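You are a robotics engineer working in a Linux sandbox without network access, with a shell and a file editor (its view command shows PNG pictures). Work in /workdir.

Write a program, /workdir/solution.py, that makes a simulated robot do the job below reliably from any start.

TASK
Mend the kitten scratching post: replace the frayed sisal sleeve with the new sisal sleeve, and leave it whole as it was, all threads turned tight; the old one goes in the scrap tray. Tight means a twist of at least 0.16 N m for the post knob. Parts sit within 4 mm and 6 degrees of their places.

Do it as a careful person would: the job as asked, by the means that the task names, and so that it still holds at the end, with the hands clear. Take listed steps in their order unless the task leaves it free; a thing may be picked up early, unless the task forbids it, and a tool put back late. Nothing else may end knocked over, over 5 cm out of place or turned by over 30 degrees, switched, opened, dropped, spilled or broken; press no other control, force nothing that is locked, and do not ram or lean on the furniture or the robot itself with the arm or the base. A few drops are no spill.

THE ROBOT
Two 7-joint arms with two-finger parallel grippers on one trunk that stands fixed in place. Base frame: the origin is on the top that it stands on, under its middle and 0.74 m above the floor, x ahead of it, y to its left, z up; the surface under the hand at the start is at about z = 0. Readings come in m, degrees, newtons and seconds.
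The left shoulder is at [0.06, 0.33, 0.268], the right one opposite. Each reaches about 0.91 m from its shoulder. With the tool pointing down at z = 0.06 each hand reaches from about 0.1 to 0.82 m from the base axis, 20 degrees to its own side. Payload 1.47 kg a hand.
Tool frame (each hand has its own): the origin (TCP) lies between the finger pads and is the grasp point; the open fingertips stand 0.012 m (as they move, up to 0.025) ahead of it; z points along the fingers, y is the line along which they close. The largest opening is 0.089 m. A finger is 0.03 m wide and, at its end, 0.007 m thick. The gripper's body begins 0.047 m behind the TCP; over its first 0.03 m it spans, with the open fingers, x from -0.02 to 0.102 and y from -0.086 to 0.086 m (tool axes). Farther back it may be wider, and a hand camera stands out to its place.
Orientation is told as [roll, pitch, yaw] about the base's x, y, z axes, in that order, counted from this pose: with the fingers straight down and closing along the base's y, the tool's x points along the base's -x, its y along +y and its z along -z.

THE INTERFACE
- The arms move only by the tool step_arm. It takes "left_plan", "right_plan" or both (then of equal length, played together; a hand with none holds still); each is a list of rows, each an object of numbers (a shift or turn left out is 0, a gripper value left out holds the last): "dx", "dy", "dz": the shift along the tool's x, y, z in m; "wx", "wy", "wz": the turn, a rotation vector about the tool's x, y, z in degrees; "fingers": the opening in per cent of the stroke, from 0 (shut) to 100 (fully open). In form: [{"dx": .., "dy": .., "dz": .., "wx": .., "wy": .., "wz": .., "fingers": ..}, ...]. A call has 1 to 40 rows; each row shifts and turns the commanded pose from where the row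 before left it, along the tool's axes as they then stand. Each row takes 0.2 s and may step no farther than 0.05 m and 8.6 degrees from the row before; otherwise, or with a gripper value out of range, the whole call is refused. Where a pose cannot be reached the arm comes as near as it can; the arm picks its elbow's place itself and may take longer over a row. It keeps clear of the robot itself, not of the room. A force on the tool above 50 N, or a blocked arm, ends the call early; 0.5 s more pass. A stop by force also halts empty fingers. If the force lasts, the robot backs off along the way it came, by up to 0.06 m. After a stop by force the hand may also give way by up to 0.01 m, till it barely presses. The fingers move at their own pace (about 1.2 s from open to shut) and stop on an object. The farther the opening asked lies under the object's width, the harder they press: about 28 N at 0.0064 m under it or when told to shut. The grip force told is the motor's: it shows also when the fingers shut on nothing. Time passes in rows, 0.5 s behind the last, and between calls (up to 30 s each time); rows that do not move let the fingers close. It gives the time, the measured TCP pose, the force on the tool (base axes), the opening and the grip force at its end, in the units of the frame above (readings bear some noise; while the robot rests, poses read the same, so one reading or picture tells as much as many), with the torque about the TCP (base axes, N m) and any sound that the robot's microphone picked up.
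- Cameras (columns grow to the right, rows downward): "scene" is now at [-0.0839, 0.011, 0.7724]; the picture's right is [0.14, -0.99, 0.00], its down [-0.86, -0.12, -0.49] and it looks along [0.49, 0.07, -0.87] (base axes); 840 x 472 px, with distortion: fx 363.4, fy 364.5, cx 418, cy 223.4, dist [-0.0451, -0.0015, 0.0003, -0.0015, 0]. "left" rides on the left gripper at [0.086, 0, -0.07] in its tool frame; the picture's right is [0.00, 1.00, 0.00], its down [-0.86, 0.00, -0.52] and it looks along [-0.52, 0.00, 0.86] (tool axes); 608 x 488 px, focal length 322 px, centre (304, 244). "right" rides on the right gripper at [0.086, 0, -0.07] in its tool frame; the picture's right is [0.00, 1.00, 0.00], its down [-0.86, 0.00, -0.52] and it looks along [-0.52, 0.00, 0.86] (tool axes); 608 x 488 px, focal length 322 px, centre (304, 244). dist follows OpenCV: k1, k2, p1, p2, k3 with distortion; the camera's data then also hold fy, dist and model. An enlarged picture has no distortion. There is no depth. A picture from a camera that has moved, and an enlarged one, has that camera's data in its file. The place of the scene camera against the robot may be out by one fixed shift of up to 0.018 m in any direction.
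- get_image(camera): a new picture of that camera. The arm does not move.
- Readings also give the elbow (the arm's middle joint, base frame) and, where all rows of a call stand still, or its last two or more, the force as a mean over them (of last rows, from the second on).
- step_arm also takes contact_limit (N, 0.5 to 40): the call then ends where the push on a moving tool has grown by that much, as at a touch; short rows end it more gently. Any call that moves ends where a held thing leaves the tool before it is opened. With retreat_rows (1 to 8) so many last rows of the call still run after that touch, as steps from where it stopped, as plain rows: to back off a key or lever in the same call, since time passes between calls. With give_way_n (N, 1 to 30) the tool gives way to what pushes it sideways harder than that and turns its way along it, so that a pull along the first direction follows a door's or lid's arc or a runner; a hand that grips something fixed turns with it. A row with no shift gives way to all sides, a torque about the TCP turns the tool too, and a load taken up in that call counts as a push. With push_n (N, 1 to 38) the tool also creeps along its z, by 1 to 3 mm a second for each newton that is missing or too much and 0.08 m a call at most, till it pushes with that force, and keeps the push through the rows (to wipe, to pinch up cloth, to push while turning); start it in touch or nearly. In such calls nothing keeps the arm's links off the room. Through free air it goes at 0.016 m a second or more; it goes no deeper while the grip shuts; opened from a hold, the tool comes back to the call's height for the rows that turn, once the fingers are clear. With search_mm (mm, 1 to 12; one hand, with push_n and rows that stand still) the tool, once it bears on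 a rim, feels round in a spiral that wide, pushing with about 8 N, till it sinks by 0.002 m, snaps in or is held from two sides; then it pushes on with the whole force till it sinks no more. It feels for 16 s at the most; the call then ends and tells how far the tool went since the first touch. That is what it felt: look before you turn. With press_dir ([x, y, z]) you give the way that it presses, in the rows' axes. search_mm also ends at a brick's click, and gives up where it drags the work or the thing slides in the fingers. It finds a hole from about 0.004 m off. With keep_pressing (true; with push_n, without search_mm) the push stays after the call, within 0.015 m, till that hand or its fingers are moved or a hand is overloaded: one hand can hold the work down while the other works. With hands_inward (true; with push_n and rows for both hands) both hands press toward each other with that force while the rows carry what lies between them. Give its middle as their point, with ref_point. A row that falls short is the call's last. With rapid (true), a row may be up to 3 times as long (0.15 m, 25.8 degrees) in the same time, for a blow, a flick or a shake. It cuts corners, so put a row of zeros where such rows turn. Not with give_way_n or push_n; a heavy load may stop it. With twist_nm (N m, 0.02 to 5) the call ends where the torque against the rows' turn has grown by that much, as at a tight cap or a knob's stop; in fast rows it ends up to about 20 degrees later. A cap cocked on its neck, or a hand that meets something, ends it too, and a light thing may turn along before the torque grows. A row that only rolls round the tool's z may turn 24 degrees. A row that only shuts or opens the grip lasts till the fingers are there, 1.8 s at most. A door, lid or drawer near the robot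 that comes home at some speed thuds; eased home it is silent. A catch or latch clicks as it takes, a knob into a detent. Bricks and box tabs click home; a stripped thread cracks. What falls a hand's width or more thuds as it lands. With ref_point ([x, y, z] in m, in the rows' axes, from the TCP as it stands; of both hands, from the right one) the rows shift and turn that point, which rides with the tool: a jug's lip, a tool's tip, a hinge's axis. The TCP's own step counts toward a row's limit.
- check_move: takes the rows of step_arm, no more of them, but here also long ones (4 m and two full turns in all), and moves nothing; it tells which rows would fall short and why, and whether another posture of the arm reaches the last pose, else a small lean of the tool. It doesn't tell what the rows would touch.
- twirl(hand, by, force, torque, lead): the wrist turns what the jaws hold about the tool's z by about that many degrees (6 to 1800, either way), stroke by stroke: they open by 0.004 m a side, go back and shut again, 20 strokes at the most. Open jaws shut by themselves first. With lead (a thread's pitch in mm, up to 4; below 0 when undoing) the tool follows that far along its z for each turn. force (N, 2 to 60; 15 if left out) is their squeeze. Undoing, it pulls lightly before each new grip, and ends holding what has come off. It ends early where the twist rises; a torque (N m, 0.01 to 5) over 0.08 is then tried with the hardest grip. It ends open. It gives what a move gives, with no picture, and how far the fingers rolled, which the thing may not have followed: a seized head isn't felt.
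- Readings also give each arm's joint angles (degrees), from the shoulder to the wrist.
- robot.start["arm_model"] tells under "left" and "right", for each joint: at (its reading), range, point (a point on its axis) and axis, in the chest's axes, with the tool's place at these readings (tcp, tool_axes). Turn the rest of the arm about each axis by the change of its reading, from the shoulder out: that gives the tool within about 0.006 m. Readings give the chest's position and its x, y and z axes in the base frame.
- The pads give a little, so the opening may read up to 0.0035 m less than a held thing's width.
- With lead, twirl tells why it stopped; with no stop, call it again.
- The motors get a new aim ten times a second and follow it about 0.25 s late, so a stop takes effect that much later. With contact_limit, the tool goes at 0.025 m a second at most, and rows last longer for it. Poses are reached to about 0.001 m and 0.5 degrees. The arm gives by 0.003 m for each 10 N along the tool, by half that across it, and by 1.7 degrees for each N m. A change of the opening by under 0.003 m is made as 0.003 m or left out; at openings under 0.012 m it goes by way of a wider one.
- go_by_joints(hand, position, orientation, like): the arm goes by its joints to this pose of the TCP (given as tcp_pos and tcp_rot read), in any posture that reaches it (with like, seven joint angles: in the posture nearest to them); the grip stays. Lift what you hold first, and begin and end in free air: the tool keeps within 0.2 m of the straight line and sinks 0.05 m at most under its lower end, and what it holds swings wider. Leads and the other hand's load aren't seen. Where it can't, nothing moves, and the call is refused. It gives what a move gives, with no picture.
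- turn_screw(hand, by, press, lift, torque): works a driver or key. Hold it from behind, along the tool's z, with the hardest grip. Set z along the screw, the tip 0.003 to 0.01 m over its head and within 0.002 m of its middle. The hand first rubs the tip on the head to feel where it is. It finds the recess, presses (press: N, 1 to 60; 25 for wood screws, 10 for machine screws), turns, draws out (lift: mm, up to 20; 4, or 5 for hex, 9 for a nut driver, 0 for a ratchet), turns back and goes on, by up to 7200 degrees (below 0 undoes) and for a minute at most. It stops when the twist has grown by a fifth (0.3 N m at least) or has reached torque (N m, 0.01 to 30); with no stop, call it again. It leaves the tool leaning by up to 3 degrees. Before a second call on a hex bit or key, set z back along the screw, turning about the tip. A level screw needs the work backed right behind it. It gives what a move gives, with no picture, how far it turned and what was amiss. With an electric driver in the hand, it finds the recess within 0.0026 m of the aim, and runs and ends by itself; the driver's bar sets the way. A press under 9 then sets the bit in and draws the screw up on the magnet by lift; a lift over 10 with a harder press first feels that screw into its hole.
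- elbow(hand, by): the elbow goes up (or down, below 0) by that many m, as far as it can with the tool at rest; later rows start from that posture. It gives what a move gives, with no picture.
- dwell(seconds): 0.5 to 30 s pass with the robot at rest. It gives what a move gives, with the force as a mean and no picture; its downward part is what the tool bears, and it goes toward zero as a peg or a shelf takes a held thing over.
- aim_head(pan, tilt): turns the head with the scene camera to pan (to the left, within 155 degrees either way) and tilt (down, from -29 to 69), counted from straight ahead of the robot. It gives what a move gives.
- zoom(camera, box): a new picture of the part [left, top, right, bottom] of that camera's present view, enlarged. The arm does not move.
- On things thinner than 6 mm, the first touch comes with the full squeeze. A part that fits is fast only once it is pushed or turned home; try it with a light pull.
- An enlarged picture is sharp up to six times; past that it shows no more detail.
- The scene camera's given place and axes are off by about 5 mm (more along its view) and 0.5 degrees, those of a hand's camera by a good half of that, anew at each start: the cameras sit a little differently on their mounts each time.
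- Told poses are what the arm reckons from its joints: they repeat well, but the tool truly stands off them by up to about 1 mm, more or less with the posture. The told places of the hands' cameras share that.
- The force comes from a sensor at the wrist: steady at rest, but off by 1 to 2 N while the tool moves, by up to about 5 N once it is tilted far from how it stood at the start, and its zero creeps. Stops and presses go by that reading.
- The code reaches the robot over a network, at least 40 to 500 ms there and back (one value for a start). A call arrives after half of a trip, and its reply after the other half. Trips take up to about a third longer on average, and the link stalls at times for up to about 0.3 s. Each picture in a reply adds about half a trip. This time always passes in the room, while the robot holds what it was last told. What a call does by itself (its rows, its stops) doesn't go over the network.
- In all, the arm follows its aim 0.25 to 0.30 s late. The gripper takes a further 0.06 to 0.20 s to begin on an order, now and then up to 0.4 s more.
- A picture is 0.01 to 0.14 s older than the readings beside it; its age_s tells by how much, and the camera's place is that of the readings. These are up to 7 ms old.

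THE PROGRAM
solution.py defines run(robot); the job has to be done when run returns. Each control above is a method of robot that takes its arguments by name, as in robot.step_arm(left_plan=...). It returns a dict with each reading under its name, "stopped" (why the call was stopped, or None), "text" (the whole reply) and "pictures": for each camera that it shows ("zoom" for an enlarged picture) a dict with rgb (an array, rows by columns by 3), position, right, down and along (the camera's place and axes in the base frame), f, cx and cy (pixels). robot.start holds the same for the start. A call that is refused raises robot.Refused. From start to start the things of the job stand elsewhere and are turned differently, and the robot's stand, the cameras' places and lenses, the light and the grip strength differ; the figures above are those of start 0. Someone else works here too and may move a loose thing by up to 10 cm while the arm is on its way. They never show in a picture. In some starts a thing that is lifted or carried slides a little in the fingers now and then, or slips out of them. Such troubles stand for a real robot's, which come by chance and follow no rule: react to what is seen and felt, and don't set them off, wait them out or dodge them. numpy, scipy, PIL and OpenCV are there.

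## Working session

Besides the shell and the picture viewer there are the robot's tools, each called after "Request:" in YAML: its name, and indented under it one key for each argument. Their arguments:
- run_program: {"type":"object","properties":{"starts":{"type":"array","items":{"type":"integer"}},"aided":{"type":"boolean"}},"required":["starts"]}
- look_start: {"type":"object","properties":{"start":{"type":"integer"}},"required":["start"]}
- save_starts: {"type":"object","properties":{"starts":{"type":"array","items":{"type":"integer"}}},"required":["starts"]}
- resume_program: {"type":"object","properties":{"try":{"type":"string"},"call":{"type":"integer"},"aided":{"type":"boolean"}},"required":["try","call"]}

Start 0 reads:
t: 0.0
left_tcp_pos: [0.3117, 0.2376, 0.4338]
left_tcp_rot: [0.1, 0.0, 0.0]
left_wrist_force: [-0.1, 0.1, -0.1]
left_moment: [-0.01, -0.01, 0.0]
left_width: 0.0887
left_grasp_force: 0.1
left_joint angles: [41.0, -37.0, -11.8, 114.1, -7.3, 102.2, -149.9]
left_elbow: [-0.035, 0.4269, 0.5331]
right_tcp_pos: [0.3187, -0.0339, 0.4715]
right_tcp_rot: [0.0, 0.0, 0.0]
right_wrist_force: [0.1, 0.0, -0.1]
right_moment: [0.0, 0.01, 0.0]
right_width: 0.0887
right_grasp_force: 0.0
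right_joint angles: [43.8, -10.0, 4.2, 86.9, 0.8, 103.0, -131.8]
right_elbow: [0.058, -0.327, 0.566]
chest position: [-0.0, 0.0001, 0.2679]
chest axes: [[1.0, -0.0002, 0.0], [0.0002, 1.0, 0.0], [0.0, 0.0, 1.0]]
head pan, tilt: [8.2, 60.4]
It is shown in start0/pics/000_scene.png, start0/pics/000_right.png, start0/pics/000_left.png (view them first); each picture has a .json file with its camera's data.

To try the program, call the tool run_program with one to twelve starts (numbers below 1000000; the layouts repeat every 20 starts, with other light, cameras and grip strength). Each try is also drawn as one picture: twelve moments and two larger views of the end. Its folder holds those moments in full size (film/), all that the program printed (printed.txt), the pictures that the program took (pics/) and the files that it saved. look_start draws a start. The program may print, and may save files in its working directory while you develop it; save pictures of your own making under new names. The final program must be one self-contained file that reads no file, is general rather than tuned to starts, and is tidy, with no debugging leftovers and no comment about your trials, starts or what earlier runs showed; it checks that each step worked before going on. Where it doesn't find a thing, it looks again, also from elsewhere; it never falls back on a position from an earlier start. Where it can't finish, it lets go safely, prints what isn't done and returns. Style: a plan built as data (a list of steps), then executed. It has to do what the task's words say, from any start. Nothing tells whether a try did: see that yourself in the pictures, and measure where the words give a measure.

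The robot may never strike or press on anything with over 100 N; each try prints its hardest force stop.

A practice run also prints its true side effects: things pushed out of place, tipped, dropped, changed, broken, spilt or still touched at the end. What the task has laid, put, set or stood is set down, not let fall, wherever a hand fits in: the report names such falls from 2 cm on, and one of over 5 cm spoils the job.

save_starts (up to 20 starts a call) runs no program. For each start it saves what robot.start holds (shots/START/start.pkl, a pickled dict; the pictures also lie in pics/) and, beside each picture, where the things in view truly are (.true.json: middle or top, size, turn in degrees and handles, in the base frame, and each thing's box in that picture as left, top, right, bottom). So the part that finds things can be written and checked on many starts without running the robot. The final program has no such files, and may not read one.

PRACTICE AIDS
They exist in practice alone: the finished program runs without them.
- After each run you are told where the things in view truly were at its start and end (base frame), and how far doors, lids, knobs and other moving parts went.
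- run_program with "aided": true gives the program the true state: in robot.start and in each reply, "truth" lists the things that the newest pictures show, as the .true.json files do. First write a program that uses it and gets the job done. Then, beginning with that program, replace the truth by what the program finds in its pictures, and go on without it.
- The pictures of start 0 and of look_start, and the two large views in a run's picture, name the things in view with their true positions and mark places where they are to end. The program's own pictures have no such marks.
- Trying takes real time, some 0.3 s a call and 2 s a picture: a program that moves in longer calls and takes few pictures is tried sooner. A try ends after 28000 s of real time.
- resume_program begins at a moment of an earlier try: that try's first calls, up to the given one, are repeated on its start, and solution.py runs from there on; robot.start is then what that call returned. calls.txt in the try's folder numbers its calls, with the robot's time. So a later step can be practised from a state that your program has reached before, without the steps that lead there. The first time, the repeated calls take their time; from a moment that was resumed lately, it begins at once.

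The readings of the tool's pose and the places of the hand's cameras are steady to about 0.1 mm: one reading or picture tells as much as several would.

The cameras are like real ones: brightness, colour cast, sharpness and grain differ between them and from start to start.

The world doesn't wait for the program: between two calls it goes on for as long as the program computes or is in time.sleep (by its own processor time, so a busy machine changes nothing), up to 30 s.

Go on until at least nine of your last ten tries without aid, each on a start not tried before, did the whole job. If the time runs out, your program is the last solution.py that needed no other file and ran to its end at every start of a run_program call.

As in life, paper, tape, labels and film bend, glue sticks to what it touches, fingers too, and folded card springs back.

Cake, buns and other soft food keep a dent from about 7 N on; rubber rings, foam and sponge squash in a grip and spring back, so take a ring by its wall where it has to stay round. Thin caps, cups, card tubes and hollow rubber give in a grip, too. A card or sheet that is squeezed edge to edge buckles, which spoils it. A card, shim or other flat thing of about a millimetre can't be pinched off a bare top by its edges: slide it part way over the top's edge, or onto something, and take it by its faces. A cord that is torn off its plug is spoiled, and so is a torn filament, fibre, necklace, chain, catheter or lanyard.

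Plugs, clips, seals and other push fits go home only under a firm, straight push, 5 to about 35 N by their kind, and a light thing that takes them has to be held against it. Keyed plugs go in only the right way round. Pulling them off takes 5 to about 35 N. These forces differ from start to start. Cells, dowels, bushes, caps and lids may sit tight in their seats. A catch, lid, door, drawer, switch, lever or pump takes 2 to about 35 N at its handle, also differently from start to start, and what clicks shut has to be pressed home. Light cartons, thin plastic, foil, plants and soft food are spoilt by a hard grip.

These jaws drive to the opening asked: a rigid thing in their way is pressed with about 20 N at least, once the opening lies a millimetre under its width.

```bash
cd /workdir && ls -laR . | head -50 && cat start0/pics/*.json; nproc; free -g; python3 -c "import cv2, scipy, numpy; print(cv2.__version__, scipy.__version__, numpy.__version__)"
```

```text
.:
total 16
drwxr-xr-x  4 agent agent 4096 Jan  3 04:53 .
drwxr-xr-x 22 root  root  4096 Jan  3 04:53 ..
drwxr-xr-x  2 agent agent 4096 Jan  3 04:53 pics
drwxr-xr-x  3 agent agent 4096 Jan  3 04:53 start0

./pics:
total 8
drwxr-xr-x 2 agent agent 4096 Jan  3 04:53 .
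drwxr-xr-x 4 agent agent 4096 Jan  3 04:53 ..

./start0:
total 12
drwxr-xr-x 3 agent agent 4096 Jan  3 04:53 .
drwxr-xr-x 4 agent agent 4096 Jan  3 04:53 ..
drwxr-xr-x 2 agent agent 4096 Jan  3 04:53 pics

./start0/pics:
total 1496
drwxr-xr-x 2 agent agent   4096 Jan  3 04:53 .
drwxr-xr-x 3 agent agent   4096 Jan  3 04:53 ..
-rw-r--r-- 1 agent agent    193 Jan  1  1970 000_left.json
-rw-r--r-- 1 agent agent 453413 Jan  1  1970 000_left.png
-rw-r--r-- 1 agent agent    196 Jan  1  1970 000_right.json
-rw-r--r-- 1 agent agent 434583 Jan  1  1970 000_right.png
-rw-r--r-- 1 agent agent    278 Jan  1  1970 000_scene.json
-rw-r--r-- 1 agent agent 615274 Jan  1  1970 000_scene.png
{"position": [0.2244, 0.2378, 0.5038], "right": [0.0007, 1.0, 0.0025], "down": [0.8554, -0.002, 0.5179], "along": [0.5179, 0.0018, -0.8554], "f": 321.8, "cx": 304.0, "cy": 244.0, "age_s": 0.03}{"position": [0.2325, -0.0343, 0.5403], "right": [0.0019, 1.0, 0.0019], "down": [0.8558, -0.0026, 0.5174], "along": [0.5174, 0.0006, -0.8558], "f": 321.8, "cx": 304.0, "cy": 244.0, "age_s": 0.023}{"position": [-0.0839, 0.011, 0.7724], "right": [0.1422, -0.9898, 0.0], "down": [-0.8604, -0.1236, -0.4945], "along": [0.4895, 0.0703, -0.8692], "f": 363.4, "cx": 418.0, "cy": 223.4, "fy": 364.5, "dist": [-0.0451, -0.0015, 0.0003, -0.0015, 0], "model": "radial", "age_s": 0.017}2
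               total        used        free      shared  buff/cache   available
Mem:               3           0           3           0           0           3
Swap:              0           0           0
4.12.0 1.16.1 2.3.5
```

View /workdir/start0/pics/000_scene.png

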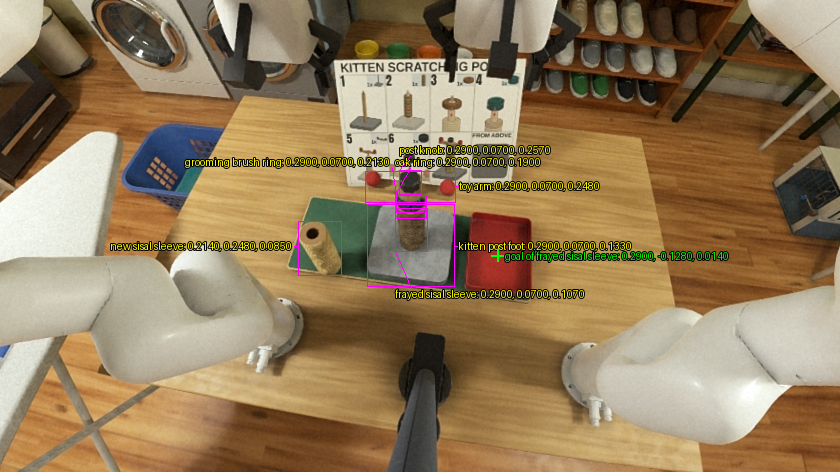

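View /workdir/start0/pics/000_right.png

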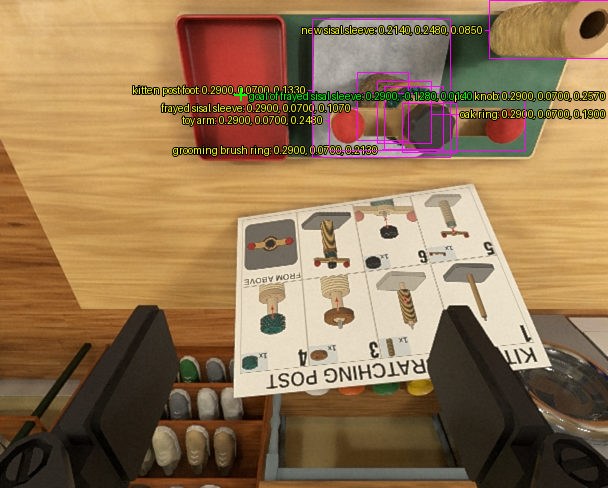

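View /workdir/start0/pics/000_left.png

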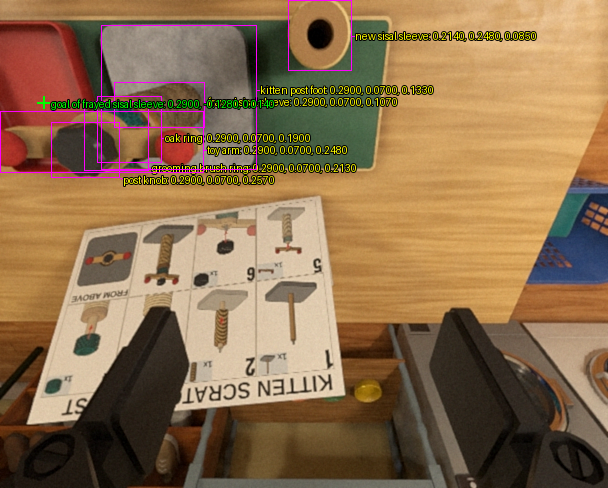

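Request:
save_starts:
  starts: [0,1,2,3,4,5,6,7,8,9,10,11,12,13,14,15,16,17,18,19]

```text
shots/0: start.pkl, pics/000_scene.true.json, pics/000_right.true.json, pics/000_left.true.json
shots/1: start.pkl, pics/000_scene.true.json, pics/000_right.true.json, pics/000_left.true.json
shots/2: start.pkl, pics/000_scene.true.json, pics/000_right.true.json, pics/000_left.true.json
shots/3: start.pkl, pics/000_scene.true.json, pics/000_right.true.json, pics/000_left.true.json
shots/4: start.pkl, pics/000_scene.true.json, pics/000_right.true.json, pics/000_left.true.json
shots/5: start.pkl, pics/000_scene.true.json, pics/000_right.true.json, pics/000_left.true.json
shots/6: start.pkl, pics/000_scene.true.json, pics/000_right.true.json, pics/000_left.true.json
shots/7: start.pkl, pics/000_scene.true.json, pics/000_right.true.json, pics/000_left.true.json
shots/8: start.pkl, pics/000_scene.true.json, pics/000_right.true.json, pics/000_left.true.json
shots/9: start.pkl, pics/000_scene.true.json, pics/000_right.true.json, pics/000_left.true.json
shots/10: start.pkl, pics/000_scene.true.json, pics/000_right.true.json, pics/000_left.true.json
shots/11: start.pkl, pics/000_scene.true.json, pics/000_right.true.json, pics/000_left.true.json
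shots/12: start.pkl, pics/000_scene.true.json, pics/000_right.true.json, pics/000_left.true.json
shots/13: start.pkl, pics/000_scene.true.json, pics/000_right.true.json, pics/000_left.true.json
shots/14: start.pkl, pics/000_scene.true.json, pics/000_right.true.json, pics/000_left.true.json
shots/15: start.pkl, pics/000_scene.true.json, pics/000_right.true.json, pics/000_left.true.json
shots/16: start.pkl, pics/000_scene.true.json, pics/000_right.true.json, pics/000_left.true.json
shots/17: start.pkl, pics/000_scene.true.json, pics/000_right.true.json, pics/000_left.true.json
shots/18: start.pkl, pics/000_scene.true.json, pics/000_right.true.json, pics/000_left.true.json
shots/19: start.pkl, pics/000_scene.true.json, pics/000_right.true.json, pics/000_left.true.json
```

```bash
cd /workdir && ls -R shots/0; cat shots/0/pics/000_scene.true.json; echo; python3 -c "
import pickle
d=pickle.load(open('shots/0/start.pkl','rb'))
for k,v in d.items():
    if k=='pictures':
        for c,p in v.items(): print(c,{a:(b if a!='rgb' else b.shape) for a,b in p.items()})
    else: print(k,repr(v))
"
```

```text
shots/0:
pics
start.pkl

shots/0/pics:
000_left.json
000_left.png
000_left.true.json
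000_right.json
000_right.png
000_right.true.json
000_scene.json
000_scene.png
000_scene.true.json
{"time_s": 0.0, "things": [{"name": "new sisal sleeve", "centre": [0.214, 0.248, 0.085], "size": [0.055, 0.052, 0.15], "yaw": -9.0, "tilt": 0, "foot_top_z": [0.01, 0.16], "box": [298, 221, 341, 275]}, {"name": "oak ring", "centre": [0.29, 0.07, 0.19], "size": [0.058, 0.055, 0.016], "yaw": -90.0, "tilt": 0, "foot_top_z": [0.182, 0.198], "box": [395, 195, 426, 218]}, {"name": "grooming brush ring", "centre": [0.29, 0.07, 0.213], "size": [0.054, 0.051, 0.03], "yaw": -90.0, "tilt": 0, "foot_top_z": [0.198, 0.228], "box": [396, 195, 425, 212]}, {"name": "toy arm", "centre": [0.29, 0.07, 0.248], "size": [0.16, 0.046, 0.04], "yaw": -90.0, "tilt": 0, "foot_top_z": [0.228, 0.268], "box": [365, 171, 455, 202]}, {"name": "post knob", "centre": [0.29, 0.07, 0.257], "size": [0.038, 0.038, 0.028], "yaw": -90.0, "tilt": 0, "foot_top_z": [0.243, 0.271], "box": [399, 170, 421, 194]}, {"name": "frayed sisal sleeve", "centre": [0.29, 0.07, 0.107], "size": [0.055, 0.052, 0.15], "yaw": -90.0, "tilt": 0, "foot_top_z": [0.032, 0.182], "box": [395, 208, 427, 251]}, {"name": "scrap tray inside", "top": [0.29, -0.128, 0.014], "size": [0.132, 0.178], "yaw": -90.0}, {"name": "kitten post foot", "centre": [0.29, 0.07, 0.133], "size": [0.18, 0.18, 0.246], "yaw": -90.0, "tilt": 0, "foot_top_z": [0.01, 0.257], "box": [367, 204, 454, 286]}]}
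stopped None
text 't: 0.0\nleft_tcp_pos: [0.3117, 0.2376, 0.4338]\nleft_tcp_rot: [0.1, 0.0, 0.0]\nleft_wrist_force: [-0.1, 0.1, -0.1]\nleft_moment: [-0.01, -0.01, 0.0]\nleft_width: 0.0887\nleft_grasp_force: 0.1\nleft_joint angles: [41.0, -37.0, -11.8, 114.1, -7.3, 102.2, -149.9]\nleft_elbow: [-0.035, 0.4269, 0.5331]\nright_tcp_pos: [0.3187, -0.0339, 0.4715]\nright_tcp_rot: [0.0, 0.0, 0.0]\nright_wrist_force: [0.1, 0.0, -0.1]\nright_moment: [0.0, 0.01, 0.0]\nright_width: 0.0887\nright_grasp_force: 0.0\nright_joint angles: [43.8, -10.0, 4.2, 86.9, 0.8, 103.0, -131.8]\nright_elbow: [0.058, -0.327, 0.566]\nchest position: [-0.0, 0.0001, 0.2679]\nchest axes: [[1.0, -0.0002, 0.0], [0.0002, 1.0, 0.0], [0.0, 0.0, 1.0]]\nhead pan, tilt: [8.2, 60.4]'
t 0.0
left_tcp_pos [0.3117, 0.2376, 0.4338]
left_tcp_rot [0.1, 0.0, 0.0]
left_wrist_force [-0.1, 0.1, -0.1]
left_moment [-0.01, -0.01, 0.0]
left_width 0.0887
left_grasp_force 0.1
left_joint angles [41.0, -37.0, -11.8, 114.1, -7.3, 102.2, -149.9]
left_elbow [-0.035, 0.4269, 0.5331]
right_tcp_pos [0.3187, -0.0339, 0.4715]
right_tcp_rot [0.0, 0.0, 0.0]
right_wrist_force [0.1, 0.0, -0.1]
right_moment [0.0, 0.01, 0.0]
right_width 0.0887
right_grasp_force 0.0
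right_joint angles [43.8, -10.0, 4.2, 86.9, 0.8, 103.0, -131.8]
right_elbow [0.058, -0.327, 0.566]
chest position [-0.0, 0.0001, 0.2679]
chest axes [[1.0, -0.0002, 0.0], [0.0002, 1.0, 0.0], [0.0, 0.0, 1.0]]
head pan, tilt [8.2, 60.4]
scene {'position': array([-0.0839,  0.011 ,  0.7724]), 'right': array([ 0.1422, -0.9898,  0.    ]), 'down': array([-0.8604, -0.1236, -0.4945]), 'along': array([ 0.4895,  0.0703, -0.8692]), 'f': 363.4, 'cx': 418.0, 'cy': 223.4, 'fy': 364.5, 'dist': array([-0.0451, -0.0015,  0.0003, -0.0015,  0.    ]), 'model': 'radial', 'age_s': 0.017, 'rgb': (472, 840, 3)}
right {'position': array([ 0.2325, -0.0343,  0.5403]), 'right': array([0.0019, 1.    , 0.0019]), 'down': array([ 0.8558, -0.0026,  0.5174]), 'along': array([ 5.174e-01,  6.000e-04, -8.558e-01]), 'f': 321.8, 'cx': 304.0, 'cy': 244.0, 'age_s': 0.023, 'rgb': (488, 608, 3)}
left {'position': array([0.2244, 0.2378, 0.5038]), 'right': array([7.0e-04, 1.0e+00, 2.5e-03]), 'down': array([ 0.8554, -0.002 ,  0.5179]), 'along': array([ 0.5179,  0.0018, -0.8554]), 'f': 321.8, 'cx': 304.0, 'cy': 244.0, 'age_s': 0.03, 'rgb': (488, 608, 3)}
arm_model {'left': {'at': [41.03, -36.95, -11.76, 114.07, -7.28, 102.21, -149.93], 'range': [[-175.0, 175.0], [-116.0, 118.0], [-175.0, 175.0], [-3.0, 181.0], [-175.0, 175.0], [-95.0, 178.0], [-175.0, 175.0]], 'point': [[0.06, 0.33, 0.0], [0.06, 0.33, 0.0], [-0.0729, 0.4456, 0.2342], [-0.0349, 0.4267, 0.2651], [0.2457, 0.2757, 0.4127], [0.2457, 0.2757, 0.4127], [0.3115, 0.2377, 0.3156]], 'axis': [[0.0, 0.0, -1.0], [0.6565, 0.7544, 0.0], [0.4535, -0.3947, -0.7991], [0.5198, 0.8455, -0.1226], [-0.846, 0.4894, -0.2115], [0.5005, 0.8657, 0.0012], [-0.0006, -0.0011, 1.0]], 'slides': [False, False, False, False, False, False, False], 'tcp': [0.3116, 0.2379, 0.1659], 'tool_axes':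 [[-1.0, -0.0006, -0.0006], [-0.0006, 1.0, 0.0011], [0.0006, 0.0011, -1.0]]}, 'right': {'at': [43.82, -9.99, 4.24, 86.94, 0.76, 103.0, -131.8], 'range': [[-175.0, 175.0], [-116.0, 118.0], [-175.0, 175.0], [-3.0, 181.0], [-175.0, 175.0], [-95.0, 178.0], [-175.0, 175.0]], 'point': [[0.06, -0.33, 0.0], [0.06, -0.33, 0.0], [0.0233, -0.3652, 0.2886], [0.0578, -0.3267, 0.2977], [0.268, -0.0904, 0.4504], [0.268, -0.0904, 0.4504], [0.3187, -0.0337, 0.3534]], 'axis': [[0.0, 0.0, 1.0], [-0.6924, 0.7215, 0.0], [-0.1252, -0.1202, 0.9848], [-0.7431, 0.6691, -0.0128], [0.6498, 0.7259, 0.2254], [-0.7451, 0.6669, 0.0001], [0.0002, 0.0004, -1.0]], 'slides': [False, False, False, False, False, False, False], 'tcp': [0.3187, -0.0337, 0.2036], 'tool_axes': [[-1.0, 0.0005, -0.0002], [0.0005, 1.0, 0.0004], [0.0002, 0.0004, -1.0]]}}
```

```bash
cd /workdir && python3 -c "
import pickle,json
for s in range(20):
    d=pickle.load(open(f'shots/{s}/start.pkl','rb'))
    print('==',s,d['left_tcp_pos'],d['left_tcp_rot'],d['right_tcp_pos'],d['right_tcp_rot'],d.get('head pan, tilt'), d['chest position'])
    t=json.load(open(f'shots/{s}/pics/000_scene.true.json'))
    for o in (t if isinstance(t,list) else t['things']): print('   ',{k:v for k,v in o.items() if k!='box'})
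" | head -120
```

```text
== 0 [0.3117, 0.2376, 0.4338] [0.1, 0.0, 0.0] [0.3187, -0.0339, 0.4715] [0.0, 0.0, 0.0] [8.2, 60.4] [-0.0, 0.0001, 0.2679]
    {'name': 'new sisal sleeve', 'centre': [0.214, 0.248, 0.085], 'size': [0.055, 0.052, 0.15], 'yaw': -9.0, 'tilt': 0, 'foot_top_z': [0.01, 0.16]}
    {'name': 'oak ring', 'centre': [0.29, 0.07, 0.19], 'size': [0.058, 0.055, 0.016], 'yaw': -90.0, 'tilt': 0, 'foot_top_z': [0.182, 0.198]}
    {'name': 'grooming brush ring', 'centre': [0.29, 0.07, 0.213], 'size': [0.054, 0.051, 0.03], 'yaw': -90.0, 'tilt': 0, 'foot_top_z': [0.198, 0.228]}
    {'name': 'toy arm', 'centre': [0.29, 0.07, 0.248], 'size': [0.16, 0.046, 0.04], 'yaw': -90.0, 'tilt': 0, 'foot_top_z': [0.228, 0.268]}
    {'name': 'post knob', 'centre': [0.29, 0.07, 0.257], 'size': [0.038, 0.038, 0.028], 'yaw': -90.0, 'tilt': 0, 'foot_top_z': [0.243, 0.271]}
    {'name': 'frayed sisal sleeve', 'centre': [0.29, 0.07, 0.107], 'size': [0.055, 0.052, 0.15], 'yaw': -90.0, 'tilt': 0, 'foot_top_z': [0.032, 0.182]}
    {'name': 'scrap tray inside', 'top': [0.29, -0.128, 0.014], 'size': [0.132, 0.178], 'yaw': -90.0}
    {'name': 'kitten post foot', 'centre': [0.29, 0.07, 0.133], 'size': [0.18, 0.18, 0.246], 'yaw': -90.0, 'tilt': 0, 'foot_top_z': [0.01, 0.257]}
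== 1 [0.3096, 0.2402, 0.527] [0.2, 0.1, 0.0] [0.4572, -0.071, 0.4301] [0.0, 0.0, -0.1] [18.3, 63.4] [0.0, -0.0, 0.2681]
    {'name': 'new sisal sleeve', 'centre': [0.248, 0.255, 0.085], 'size': [0.055, 0.052, 0.15], 'yaw': 156.0, 'tilt': 0, 'foot_top_z': [0.01, 0.16]}
    {'name': 'oak ring', 'centre': [0.29, 0.07, 0.19], 'size': [0.058, 0.055, 0.016], 'yaw': -90.0, 'tilt': 0, 'foot_top_z': [0.182, 0.198]}
    {'name': 'grooming brush ring', 'centre': [0.29, 0.07, 0.213], 'size': [0.054, 0.051, 0.03], 'yaw': -90.0, 'tilt': 0, 'foot_top_z': [0.198, 0.228]}
    {'name': 'toy arm', 'centre': [0.29, 0.07, 0.248], 'size': [0.16, 0.046, 0.04], 'yaw': -90.0, 'tilt': 0, 'foot_top_z': [0.228, 0.268]}
    {'name': 'post knob', 'centre': [0.29, 0.07, 0.257], 'size': [0.038, 0.038, 0.028], 'yaw': -90.0, 'tilt': 0, 'foot_top_z': [0.243, 0.271]}
    {'name': 'frayed sisal sleeve', 'centre': [0.29, 0.07, 0.107], 'size': [0.055, 0.052, 0.15], 'yaw': -90.0, 'tilt': 0, 'foot_top_z': [0.032, 0.182]}
    {'name': 'scrap tray inside', 'top': [0.29, -0.128, 0.014], 'size': [0.132, 0.178], 'yaw': -90.0}
    {'name': 'scratching post leaflet', 'centre': [0.591, 0.112, 0.133], 'size': [0.42, 0.193, 0.265], 'yaw': -97.0, 'tilt': 0, 'foot_top_z': [0.0, 0.265]}
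    {'name': 'scrap tray', 'centre': [0.29, -0.128, 0.026], 'size': [0.14, 0.186, 0.032], 'yaw': -90.0, 'tilt': 0, 'foot_top_z': [0.01, 0.042]}
== 2 [0.3318, 0.2081, 0.5087] [0.0, 0.0, 0.0] [0.3565, -0.1625, 0.4352] [0.0, 0.0, -0.1] [-7.6, 61.2] [-0.0001, 0.0002, 0.2681]
    {'name': 'new sisal sleeve', 'centre': [0.266, 0.215, 0.085], 'size': [0.055, 0.052, 0.15], 'yaw': 178.0, 'tilt': 0, 'foot_top_z': [0.01, 0.16]}
    {'name': 'oak ring', 'centre': [0.29, 0.02, 0.19], 'size': [0.058, 0.055, 0.016], 'yaw': -90.0, 'tilt': 0, 'foot_top_z': [0.182, 0.198]}
    {'name': 'grooming brush ring', 'centre': [0.29, 0.02, 0.213], 'size': [0.054, 0.051, 0.03], 'yaw': -90.0, 'tilt': 0, 'foot_top_z': [0.198, 0.228]}
    {'name': 'toy arm', 'centre': [0.29, 0.02, 0.248], 'size': [0.16, 0.046, 0.04], 'yaw': -90.0, 'tilt': 0, 'foot_top_z': [0.228, 0.268]}
    {'name': 'post knob', 'centre': [0.29, 0.02, 0.257], 'size': [0.038, 0.038, 0.028], 'yaw': -90.0, 'tilt': 0, 'foot_top_z': [0.243, 0.271]}
    {'name': 'frayed sisal sleeve', 'centre': [0.29, 0.02, 0.107], 'size': [0.055, 0.052, 0.15], 'yaw': -90.0, 'tilt': 0, 'foot_top_z': [0.032, 0.182]}
    {'name': 'scrap tray inside', 'top': [0.29, -0.178, 0.014], 'size': [0.132, 0.178], 'yaw': -90.0}
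    {'name': 'scrap tray', 'centre': [0.29, -0.178, 0.026], 'size': [0.14, 0.186, 0.032], 'yaw': -90.0, 'tilt': 0, 'foot_top_z': [0.01, 0.042]}
    {'name': 'scratching post leaflet', 'centre': [0.56, -0.032, 0.133], 'size': [0.42, 0.193, 0.265], 'yaw': -89.0, 'tilt': 0, 'foot_top_z': [0.0, 0.265]}
    {'name': 'kitten post foot', 'centre': [0.29, 0.02, 0.133], 'size': [0.18, 0.18, 0.246], 'yaw': -90.0, 'tilt': 0, 'foot_top_z': [0.01, 0.257]}
== 3 [0.3042, 0.463, 0.4209] [0.0, 0.0, 0.0] [0.3169, 0.0482, 0.3991] [0.0, 0.0, -0.1] [18.4, 61.6] [0.0002, 0.0, 0.2681]
    {'name': 'new sisal sleeve', 'centre': [0.219, 0.322, 0.085], 'size': [0.055, 0.052, 0.15], 'yaw': 96.0, 'tilt': 0, 'foot_top_z': [0.01, 0.16]}
    {'name': 'oak ring', 'centre': [0.24, 0.17, 0.19], 'size': [0.058, 0.055, 0.016], 'yaw': -90.0, 'tilt': 0, 'foot_top_z': [0.182, 0.198]}
    {'name': 'grooming brush ring', 'centre': [0.24, 0.17, 0.213], 'size': [0.054, 0.051, 0.03], 'yaw': -90.0, 'tilt': 0, 'foot_top_z': [0.198, 0.228]}
    {'name': 'toy arm', 'centre': [0.24, 0.17, 0.248], 'size': [0.16, 0.046, 0.04], 'yaw': -90.0, 'tilt': 0, 'foot_top_z': [0.228, 0.268]}
    {'name': 'post knob', 'centre': [0.24, 0.17, 0.257], 'size': [0.038, 0.038, 0.028], 'yaw': -90.0, 'tilt': 0, 'foot_top_z': [0.243, 0.271]}
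    {'name': 'frayed sisal sleeve', 'centre': [0.24, 0.17, 0.107], 'size': [0.055, 0.052, 0.15], 'yaw': -90.0, 'tilt': 0, 'foot_top_z': [0.032, 0.182]}
    {'name': 'scrap tray inside', 'top': [0.24, -0.028, 0.014], 'size': [0.132, 0.178], 'yaw': -90.0}
    {'name': 'scratching post leaflet', 'centre': [0.508, 0.151, 0.133], 'size': [0.42, 0.193, 0.265], 'yaw': -81.0, 'tilt': 0, 'foot_top_z': [0.0, 0.265]}
    {'name': 'kitten post foot', 'centre': [0.24, 0.17, 0.133], 'size': [0.18, 0.18, 0.246], 'yaw': -90.0, 'tilt': 0, 'foot_top_z': [0.01, 0.257]}
    {'name': 'scrap tray', 'centre': [0.24, -0.028, 0.026], 'size': [0.14, 0.186, 0.032], 'yaw': -90.0, 'tilt': 0, 'foot_top_z': [0.01, 0.042]}
    {'name': 'mending board', 'centre': [0.24, 0.17, 0.005], 'size': [0.55, 0.2, 0.01], 'yaw': -90.0, 'tilt': 0, 'foot_top_z': [0.0, 0.01]}
== 4 [0.3029, 0.2485, 0.4601] [0.0, -0.1, 0.1] [0.3852, -0.068, 0.4924] [0.0, 0.0, 0.0] [13.1, 61.5] [0.0001, -0.0002, 0.2679]
    {'name': 'new sisal sleeve', 'centre': [0.217, 0.283, 0.085], 'size': [0.055, 0.052, 0.15], 'yaw': -155.0, 'tilt': 0, 'foot_top_z': [0.01, 0.16]}
    {'name': 'oak ring', 'centre': [0.29, 0.07, 0.19], 'size': [0.058, 0.055, 0.016], 'yaw': -90.0, 'tilt': 0, 'foot_top_z': [0.182, 0.198]}
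    {'name': 'grooming brush ring', 'centre': [0.29, 0.07, 0.213], 'size': [0.054, 0.051, 0.03], 'yaw': -90.0, 'tilt': 0, 'foot_top_z': [0.198, 0.228]}
    {'name': 'toy arm', 'centre': [0.29, 0.07, 0.248], 'size': [0.16, 0.046, 0.04], 'yaw': -90.0, 'tilt': 0, 'foot_top_z': [0.228, 0.268]}
    {'name': 'post knob', 'centre': [0.29, 0.07, 0.257], 'size': [0.038, 0.038, 0.028], 'yaw': -90.0, 'tilt': 0, 'foot_top_z': [0.243, 0.271]}
    {'name': 'frayed sisal sleeve', 'centre': [0.29, 0.07, 0.107], 'size': [0.055, 0.052, 0.15], 'yaw': -90.0, 'tilt': 0, 'foot_top_z': [0.032, 0.182]}
    {'name': 'scrap tray inside', 'top': [0.29, -0.128, 0.014], 'size': [0.132, 0.178], 'yaw': -90.0}
== 5 [0.3101, 0.2386, 0.4538] [0.0, 0.0, 0.0] [0.3173, -0.045, 0.5087] [0.0, 0.0, 0.0] [11.1, 61.7] [-0.0001, 0.0001, 0.2679]
    {'name': 'new sisal sleeve', 'centre': [0.23, 0.224, 0.085], 'size': [0.055, 0.052, 0.15], 'yaw': -173.0, 'tilt': 0, 'foot_top_z': [0.01, 0.16]}
    {'name': 'oak ring', 'centre': [0.29, 0.07, 0.19], 'size': [0.058, 0.055, 0.016], 'yaw': -90.0, 'tilt': 0, 'foot_top_z': [0.182, 0.198]}
    {'name': 'grooming brush ring', 'centre': [0.29, 0.07, 0.213], 'size': [0.054, 0.051, 0.03], 'yaw': -90.0, 'tilt': 0, 'foot_top_z': [0.198, 0.228]}
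    {'name': 'toy arm', 'centre': [0.29, 0.07, 0.248], 'size': [0.16, 0.046, 0.04], 'yaw': -90.0, 'tilt': 0, 'foot_top_z': [0.228, 0.268]}
    {'name': 'post knob', 'centre': [0.29, 0.07, 0.257], 'size': [0.038, 0.038, 0.028], 'yaw': -90.0, 'tilt': 0, 'foot_top_z': [0.243, 0.271]}
    {'name': 'frayed sisal sleeve', 'centre': [0.29, 0.07, 0.107], 'size': [0.055, 0.052, 0.15], 'yaw': -90.0, 'tilt': 0, 'foot_top_z': [0.032, 0.182]}
    {'name': 'scrap tray inside', 'top': [0.29, -0.128, 0.014], 'size': [0.132, 0.178], 'yaw': -90.0}
== 6 [0.3346, 0.2037, 0.4742] [0.0, -0.1, -0.1] [0.383, -0.0818, 0.4238] [-0.1, 0.0, -0.1] [-4.2, 63.3] [-0.0, 0.0, 0.2678]
    {'name': 'new sisal sleeve', 'centre': [0.203, 0.217, 0.085], 'size': [0.055, 0.052, 0.15], 'yaw': -12.0, 'tilt': 0, 'foot_top_z': [0.01, 0.16]}
    {'name': 'oak ring', 'centre': [0.29, 0.07, 0.19], 'size': [0.058, 0.055, 0.016], 'yaw': -90.0, 'tilt': 0, 'foot_top_z': [0.182, 0.198]}
    {'name': 'grooming brush ring', 'centre': [0.29, 0.07, 0.213], 'size': [0.054, 0.051, 0.03], 'yaw': -90.0, 'tilt': 0, 'foot_top_z': [0.198, 0.228]}
    {'name': 'toy arm', 'centre': [0.29, 0.07, 0.248], 'size': [0.16, 0.046, 0.04], 'yaw': -90.0, 'tilt': 0, 'foot_top_z': [0.228, 0.268]}
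    {'name': 'post knob', 'centre': [0.29, 0.07, 0.257], 'size': [0.038, 0.038, 0.028], 'yaw': -90.0, 'tilt': 0, 'foot_top_z': [0.243, 0.271]}
    {'name': 'frayed sisal sleeve', 'centre': [0.29, 0.07, 0.107], 'size': [0.055, 0.052, 0.15], 'yaw': -90.0, 'tilt': 0, 'foot_top_z': [0.032, 0.182]}
    {'name': 'scrap tray inside', 'top': [0.29, -0.128, 0.014], 'size': [0.132, 0.178], 'yaw': -90.0}
    {'name': 'scrap tray', 'centre': [0.29, -0.128, 0.026], 'size': [0.14, 0.186, 0.032], 'yaw': -90.0, 'tilt': 0, 'foot_top_z': [0.01, 0.042]}
    {'name': 'kitten post foot', 'centre': [0.29, 0.07, 0.133], 'size': [0.18, 0.18, 0.246], 'yaw': -90.0, 'tilt': 0, 'foot_top_z': [0.01, 0.257]}
== 7 [0.2866, 0.2662, 0.5175] [0.1, 0.0, 0.0] [0.3915, -0.0128, 0.4271] [0.0, 0.0, -0.1] [5.5, 61.6] [-0.0001, -0.0002, 0.268]
    {'name': 'new sisal sleeve', 'centre': [0.21, 0.293, 0.085], 'size': [0.055, 0.052, 0.15], 'yaw': 123.0, 'tilt': 0, 'foot_top_z': [0.01, 0.16]}
    {'name': 'oak ring', 'centre': [0.29, 0.12, 0.19], 'size': [0.058, 0.055, 0.016], 'yaw': -90.0, 'tilt': 0, 'foot_top_z': [0.182, 0.198]}
    {'name': 'grooming brush ring', 'centre': [0.29, 0.12, 0.213], 'size': [0.054, 0.051, 0.03], 'yaw': -90.0, 'tilt': 0, 'foot_top_z': [0.198, 0.228]}
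    {'name': 'toy arm', 'centre': [0.29, 0.12, 0.248], 'size': [0.16, 0.046, 0.04], 'yaw': -90.0, 'tilt': 0, 'foot_top_z': [0.228, 0.268]}
    {'name': 'post knob', 'centre': [0.29, 0.12, 0.257], 'size': [0.038, 0.038, 0.028], 'yaw': -90.0, 'tilt': 0, 'foot_top_z': [0.243, 0.271]}
    {'name': 'frayed sisal sleeve', 'centre': [0.29, 0.12, 0.107], 'size': [0.055, 0.052, 0.15], 'yaw': -90.0, 'tilt': 0, 'foot_top_z': [0.032, 0.182]}
    {'name': 'scrap tray inside', 'top': [0.29, -0.078, 0.014], 'size': [0.132, 0.178], 'yaw': -90.0}
    {'name': 'scrap tray', 'centre': [0.29, -0.078, 0.026], 'size': [0.14, 0.186, 0.032], 'yaw': -90.0, 'tilt': 0, 'foot_top_z': [0.01, 0.042]}
    {'name': 'scratching post leaflet', 'centre': [0.575, 0.168, 0.133], 'size': [0.42, 0.193, 0.265], 'yaw': -99.0, 'tilt': 0, 'foot_top_z': [0.0, 0.265]}
    {'name': 'kitten post foot', 'centre': [0.29, 0.12, 0.133], 'size': [0.18, 0.18, 0.246], 'yaw': -90.0, 'tilt': 0, 'foot_top_z': [0.01, 0.257]}
== 8 [0.3123, 0.2361, 0.5052] [0.0, 0.0, 0.0] [0.3178, -0.042, 0.4196] [0.0, -0.1, 0.0] [8.8, 61.3] [-0.0001, 0.0, 0.2681]
    {'name': 'new sisal sleeve', 'centre': [0.244, 0.221, 0.085], 'size': [0.055, 0.052, 0.15], 'yaw': -45.0, 'tilt': 0, 'foot_top_z': [0.01, 0.16]}
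    {'name': 'oak ring', 'centre': [0.29, 0.07, 0.19], 'size': [0.058, 0.055, 0.016], 'yaw': -90.0, 'tilt': 0, 'foot_top_z': [0.182, 0.198]}
    {'name': 'grooming brush ring', 'centre': [0.29, 0.07, 0.213], 'size': [0.054, 0.051, 0.03], 'yaw': -90.0, 'tilt': 0, 'foot_top_z': [0.198, 0.228]}
    {'name': 'toy arm', 'centre': [0.29, 0.07, 0.248], 'size': [0.16, 0.046, 0.04], 'yaw': -90.0, 'tilt': 0, 'foot_top_z': [0.228, 0.268]}
    {'name': 'post knob', 'centre': [0.29, 0.07, 0.257], 'size': [0.038, 0.038, 0.028], 'yaw': -90.0, 'tilt': 0, 'foot_top_z': [0.243, 0.271]}
    {'name': 'frayed sisal sleeve', 'centre': [0.29, 0.07, 0.107], 'size': [0.055, 0.052, 0.15], 'yaw': -90.0, 'tilt': 0, 'foot_top_z': [0.032, 0.182]}
    {'name': 'scrap tray inside', 'top': [0.29, -0.128, 0.014], 'size': [0.132, 0.178], 'yaw': -90.0}
    {'name': 'kitten post foot', 'centre': [0.29, 0.07, 0.133], 'size': [0.18, 0.18, 0.246], 'yaw': -90.0, 'tilt': 0, 'foot_top_z': [0.01, 0.257]}
    {'name': 'scrap tray', 'centre': [0.29, -0.128, 0.026], 'size': [0.14, 0.186, 0.032], 'yaw': -90.0, 'tilt': 0, 'foot_top_z': [0.01, 0.042]}
    {'name': 'mending board', 'centre': [0.29, 0.07, 0.005], 'size': [0.55, 0.2, 0.01], 'yaw': -90.0, 'tilt': 0, 'foot_top_z': [0.0, 0.01]}
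    {'name': 'scratching post leaflet', 'centre': [0.545, 0.155, 0.133], 'size': [0.42, 0.193, 0.265], 'yaw': -100.0, 'tilt': 0, 'foot_top_z': [0.0, 0.265]}
== 9 [0.3723, 0.1218, 0.4716] [0.0, -0.1, 0.0] [0.3606, -0.1526, 0.4784] [0.1, -0.1, 0.0] [12.6, 58.6] [-0.0001, 0.0001, 0.268]
    {'name': 'new sisal sleeve', 'centre': [0.634, -0.017, 0.085], 'size': [0.055, 0.052, 0.15], 'yaw': -119.0, 'tilt': 0, 'foot_top_z': [0.01, 0.16]}
    {'name': 'oak ring', 'centre': [0.47, 0.01, 0.19], 'size': [0.058, 0.055, 0.016], 'yaw': 180.0, 'tilt': 0, 'foot_top_z': [0.182, 0.198]}
    {'name': 'grooming brush ring', 'centre': [0.47, 0.01, 0.213], 'size': [0.054, 0.051, 0.03], 'yaw': -180.0, 'tilt': 0, 'foot_top_z': [0.198, 0.228]}
    {'name': 'toy arm', 'centre': [0.47, 0.01, 0.248], 'size': [0.16, 0.046, 0.04], 'yaw': -180.0, 'tilt': 0, 'foot_top_z': [0.228, 0.268]}
    {'name': 'post knob', 'centre': [0.47, 0.01, 0.257], 'size': [0.038, 0.038, 0.028], 'yaw': -180.0, 'tilt': 0, 'foot_top_z': [0.243, 0.271]}
    {'name': 'frayed sisal sleeve', 'centre': [0.47, 0.01, 0.107], 'size': [0.055, 0.052, 0.15], 'yaw': -180.0, 'tilt': 0, 'foot_top_z': [0.032, 0.182]}
    {'name': 'scrap tray inside', 'top': [0.272, 0.01, 0.014], 'size': [0.132, 0.178], 'yaw': 180.0}
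    {'name': 'scratching post leaflet', 'centre': [0.39, -0.331, 0.133], 'size': [0.42, 0.193, 0.265], 'yaw': -179.0, 'tilt': 0, 'foot_top_z': [0.0, 0.265]}
== 10 [0.3063, 0.2441, 0.4377] [0.0, 0.0, 0.0] [0.3804, -0.0929, 0.4704] [-0.1, 0.0, 0.0] [12.3, 61.5] [0.0002, 0.0002, 0.2681]
    {'name': 'new sisal sleeve', 'centre': [0.311, 0.247, 0.085], 'size': [0.055, 0.052, 0.15], 'yaw': -64.0, 'tilt': 0, 'foot_top_z': [0.01, 0.16]}
    {'name': 'oak ring', 'centre': [0.29, 0.07, 0.19], 'size': [0.058, 0.055, 0.016], 'yaw': -90.0, 'tilt': 0, 'foot_top_z': [0.182, 0.198]}
    {'name': 'grooming brush ring', 'centre': [0.29, 0.07, 0.213], 'size': [0.054, 0.051, 0.03], 'yaw': -90.0, 'tilt': 0, 'foot_top_z': [0.198, 0.228]}
    {'name': 'toy arm', 'centre': [0.29, 0.07, 0.248], 'size': [0.16, 0.046, 0.04], 'yaw': -90.0, 'tilt': 0, 'foot_top_z': [0.228, 0.268]}
    {'name': 'post knob', 'centre': [0.29, 0.07, 0.257], 'size': [0.038, 0.038, 0.028], 'yaw': -90.0, 'tilt': 0, 'foot_top_z': [0.243, 0.271]}
    {'name': 'frayed sisal sleeve', 'centre': [0.29, 0.07, 0.107], 'size': [0.055, 0.052, 0.15], 'yaw': -90.0, 'tilt': 0, 'foot_top_z': [0.032, 0.182]}
    {'name': 'scrap tray inside', 'top': [0.29, -0.128, 0.014], 'size': [0.132, 0.178], 'yaw': -90.0}
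    {'name': 'kitten post foot', 'centre': [0.29, 0.07, 0.133], 'size': [0.18, 0.18, 0.246], 'yaw': -90.0, 'tilt': 0, 'foot_top_z': [0.01, 0.257]}
== 11 [0.3237, 0.2201, 0.4925] [-0.1, 0.0, 0.0] [0.3882, -0.046, 0.462] [0.0, 0.1, 0.0] [0.4, 60.5] [0.0001, 0.0001, 0.2681]
    {'name': 'new sisal sleeve', 'centre': [0.313, 0.255, 0.085], 'size': [0.055, 0.052, 0.15], 'yaw': 99.0, 'tilt': 0, 'foot_top_z': [0.01, 0.16]}
    {'name': 'oak ring', 'centre': [0.29, 0.07, 0.19], 'size': [0.058, 0.055, 0.016], 'yaw': -90.0, 'tilt': 0, 'foot_top_z': [0.182, 0.198]}
    {'name': 'grooming brush ring', 'centre': [0.29, 0.07, 0.213], 'size': [0.054, 0.051, 0.03], 'yaw': -90.0, 'tilt': 0, 'foot_top_z': [0.198, 0.228]}
    {'name': 'toy arm', 'centre': [0.29, 0.07, 0.248], 'size': [0.16, 0.046, 0.04], 'yaw': -90.0, 'tilt': 0, 'foot_top_z': [0.228, 0.268]}
    {'name': 'post knob', 'centre': [0.29, 0.07, 0.257], 'size': [0.038, 0.038, 0.028], 'yaw': -90.0, 'tilt': 0, 'foot_top_z': [0.243, 0.271]}
    {'name': 'frayed sisal sleeve', 'centre': [0.29, 0.07, 0.107], 'size': [0.055, 0.052, 0.15], 'yaw': -90.0, 'tilt': 0, 'foot_top_z': [0.032, 0.182]}
    {'name': 'scrap tray inside', 'top': [0.29, -0.128, 0.014], 'size': [0.132, 0.178], 'yaw': -90.0}
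    {'name': 'scratching post leaflet', 'centre': [0.549, 0.009, 0.133], 'size': [0.42, 0.193, 0.265], 'yaw': -96.0, 'tilt': 0, 'foot_top_z': [0.0, 0.265]}
== 12 [0.3074, 0.2421, 0.5094] [0.0, 0.0, 0.0] [0.318, -0.0404, 0.4752] [0.0, 0.0, 0.0] [16.1, 62.1] [-0.0001, 0.0002, 0.2681]
    {'name': 'new sisal sleeve', 'centre': [0.228, 0.211, 0.085], 'size': [0.055, 0.052, 0.15], 'yaw': -40.0, 'tilt': 0, 'foot_top_z': [0.01, 0.16]}Exception ignored on flushing sys.stdout:
BrokenPipeError: [Errno 32] Broken pipe
```

```bash
cd /workdir && mkdir -p dev && cat > dev/common.py <<'E'
import pickle,json,numpy as np
def load(s):
    d=pickle.load(open(f'/workdir/shots/{s}/start.pkl','rb'))
    T={}
    for c in ['scene','left','right']:
        for o in json.load(open(f'/workdir/shots/{s}/pics/000_{c}.true.json'))['things']: T[o['name']]=o
    return d,T
E
cd dev; python3 -c "
from common import *
import cv2
names=set()
ims=[]
for s in range(20):
    d,T=load(s); names|=set(T)
    g=lambda n:(T[n].get('centre',T[n].get('top'))[:2],T[n]['yaw']) if n in T else None
    print(s,'post',g('toy arm'),'new',g('new sisal sleeve'),'tray',g('scrap tray inside'),'leaf',g('scratching post leaflet'),'board',g('mending board'), [T[n]['foot_top_z'] for n in ['oak ring','grooming brush ring','toy arm','post knob'] if n in T])
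    im=d['pictures']['scene']['rgb'][:,:,::-1].copy(); cv2.putText(im,str(s),(10,30),0,1,(0,0,255),2); ims.append(im)
print(names)
for k in range(4):
    x=ims[k*6:k*6+6]
    while len(x)<6: x.append(x[0]*0)
    cv2.imwrite(f'/tmp/m{k}.png',np.vstack([np.hstack(x[i:i+2]) for i in (0,2,4)]))
"
```

```text
0 post ([0.29, 0.07], -90.0) new ([0.214, 0.248], -9.0) tray ([0.29, -0.128], -90.0) leaf None board None [[0.182, 0.198], [0.198, 0.228], [0.228, 0.268], [0.243, 0.271]]
1 post ([0.29, 0.07], -90.0) new ([0.248, 0.255], 156.0) tray ([0.29, -0.128], -90.0) leaf ([0.591, 0.112], -97.0) board None [[0.182, 0.198], [0.198, 0.228], [0.228, 0.268], [0.243, 0.271]]
2 post ([0.29, 0.02], -90.0) new ([0.266, 0.215], 178.0) tray ([0.29, -0.178], -90.0) leaf ([0.56, -0.032], -89.0) board None [[0.182, 0.198], [0.198, 0.228], [0.228, 0.268], [0.243, 0.271]]
3 post ([0.24, 0.17], -90.0) new ([0.219, 0.322], 96.0) tray ([0.24, -0.028], -90.0) leaf ([0.508, 0.151], -81.0) board ([0.24, 0.17], -90.0) [[0.182, 0.198], [0.198, 0.228], [0.228, 0.268], [0.243, 0.271]]
4 post ([0.29, 0.07], -90.0) new ([0.217, 0.283], -155.0) tray ([0.29, -0.128], -90.0) leaf None board None [[0.182, 0.198], [0.198, 0.228], [0.228, 0.268], [0.243, 0.271]]
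5 post ([0.29, 0.07], -90.0) new ([0.23, 0.224], -173.0) tray ([0.29, -0.128], -90.0) leaf None board None [[0.182, 0.198], [0.198, 0.228], [0.228, 0.268], [0.243, 0.271]]
6 post ([0.29, 0.07], -90.0) new ([0.203, 0.217], -12.0) tray ([0.29, -0.128], -90.0) leaf None board None [[0.182, 0.198], [0.198, 0.228], [0.228, 0.268], [0.243, 0.271]]
7 post ([0.29, 0.12], -90.0) new ([0.21, 0.293], 123.0) tray ([0.29, -0.078], -90.0) leaf ([0.575, 0.168], -99.0) board None [[0.182, 0.198], [0.198, 0.228], [0.228, 0.268], [0.243, 0.271]]
8 post ([0.29, 0.07], -90.0) new ([0.244, 0.221], -45.0) tray ([0.29, -0.128], -90.0) leaf ([0.545, 0.155], -100.0) board ([0.29, 0.07], -90.0) [[0.182, 0.198], [0.198, 0.228], [0.228, 0.268], [0.243, 0.271]]
9 post ([0.47, 0.01], -180.0) new ([0.634, -0.017], -119.0) tray ([0.272, 0.01], 180.0) leaf ([0.39, -0.331], -179.0) board None [[0.182, 0.198], [0.198, 0.228], [0.228, 0.268], [0.243, 0.271]]
10 post ([0.29, 0.07], -90.0) new ([0.311, 0.247], -64.0) tray ([0.29, -0.128], -90.0) leaf None board None [[0.182, 0.198], [0.198, 0.228], [0.228, 0.268], [0.243, 0.271]]
11 post ([0.29, 0.07], -90.0) new ([0.313, 0.255], 99.0) tray ([0.29, -0.128], -90.0) leaf ([0.549, 0.009], -96.0) board None [[0.182, 0.198], [0.198, 0.228], [0.228, 0.268], [0.243, 0.271]]
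12 post ([0.29, 0.07], -90.0) new ([0.228, 0.211], -40.0) tray ([0.29, -0.128], -90.0) leaf None board None [[0.182, 0.198], [0.198, 0.228], [0.228, 0.268], [0.243, 0.271]]
13 post ([0.29, 0.07], -90.0) new ([0.22, 0.257], -110.0) tray ([0.29, -0.128], -90.0) leaf None board None [[0.182, 0.198], [0.198, 0.228], [0.228, 0.268], [0.243, 0.271]]
14 post ([0.29, 0.02], -90.0) new ([0.313, 0.162], -72.0) tray ([0.29, -0.178], -90.0) leaf ([0.562, 0.132], -103.0) board None [[0.182, 0.198], [0.198, 0.228], [0.228, 0.268], [0.243, 0.271]]
15 post ([0.29, 0.02], -90.0) new ([0.322, 0.21], -43.0) tray ([0.29, -0.178], -90.0) leaf ([0.601, -0.05], -95.0) board ([0.29, 0.02], -90.0) [[0.182, 0.198], [0.198, 0.228], [0.228, 0.268], [0.243, 0.271]]
16 post ([0.29, 0.12], -90.0) new ([0.229, 0.301], 41.0) tray ([0.29, -0.078], -90.0) leaf None board None [[0.182, 0.198], [0.198, 0.228], [0.228, 0.268], [0.243, 0.271]]
17 post ([0.29, 0.07], -90.0) new ([0.276, 0.215], -43.0) tray ([0.29, -0.128], -90.0) leaf None board None [[0.182, 0.198], [0.198, 0.228], [0.228, 0.268], [0.243, 0.271]]
18 post ([0.29, 0.07], -90.0) new ([0.25, 0.217], 65.0) tray ([0.29, -0.128], -90.0) leaf None board None [[0.182, 0.198], [0.198, 0.228], [0.228, 0.268], [0.243, 0.271]]
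19 post ([0.29, 0.07], -90.0) new ([0.334, 0.324], -17.0) tray ([0.29, -0.128], -90.0) leaf ([0.569, 0.111], -108.0) board None [[0.182, 0.198], [0.198, 0.228], [0.228, 0.268], [0.243, 0.271]]
{'frayed sisal sleeve', 'grooming brush ring', 'scrap tray', 'mending board', 'toy arm', 'kitten post foot', 'post knob', 'new sisal sleeve', 'scrap tray inside', 'scratching post leaflet', 'oak ring'}
```

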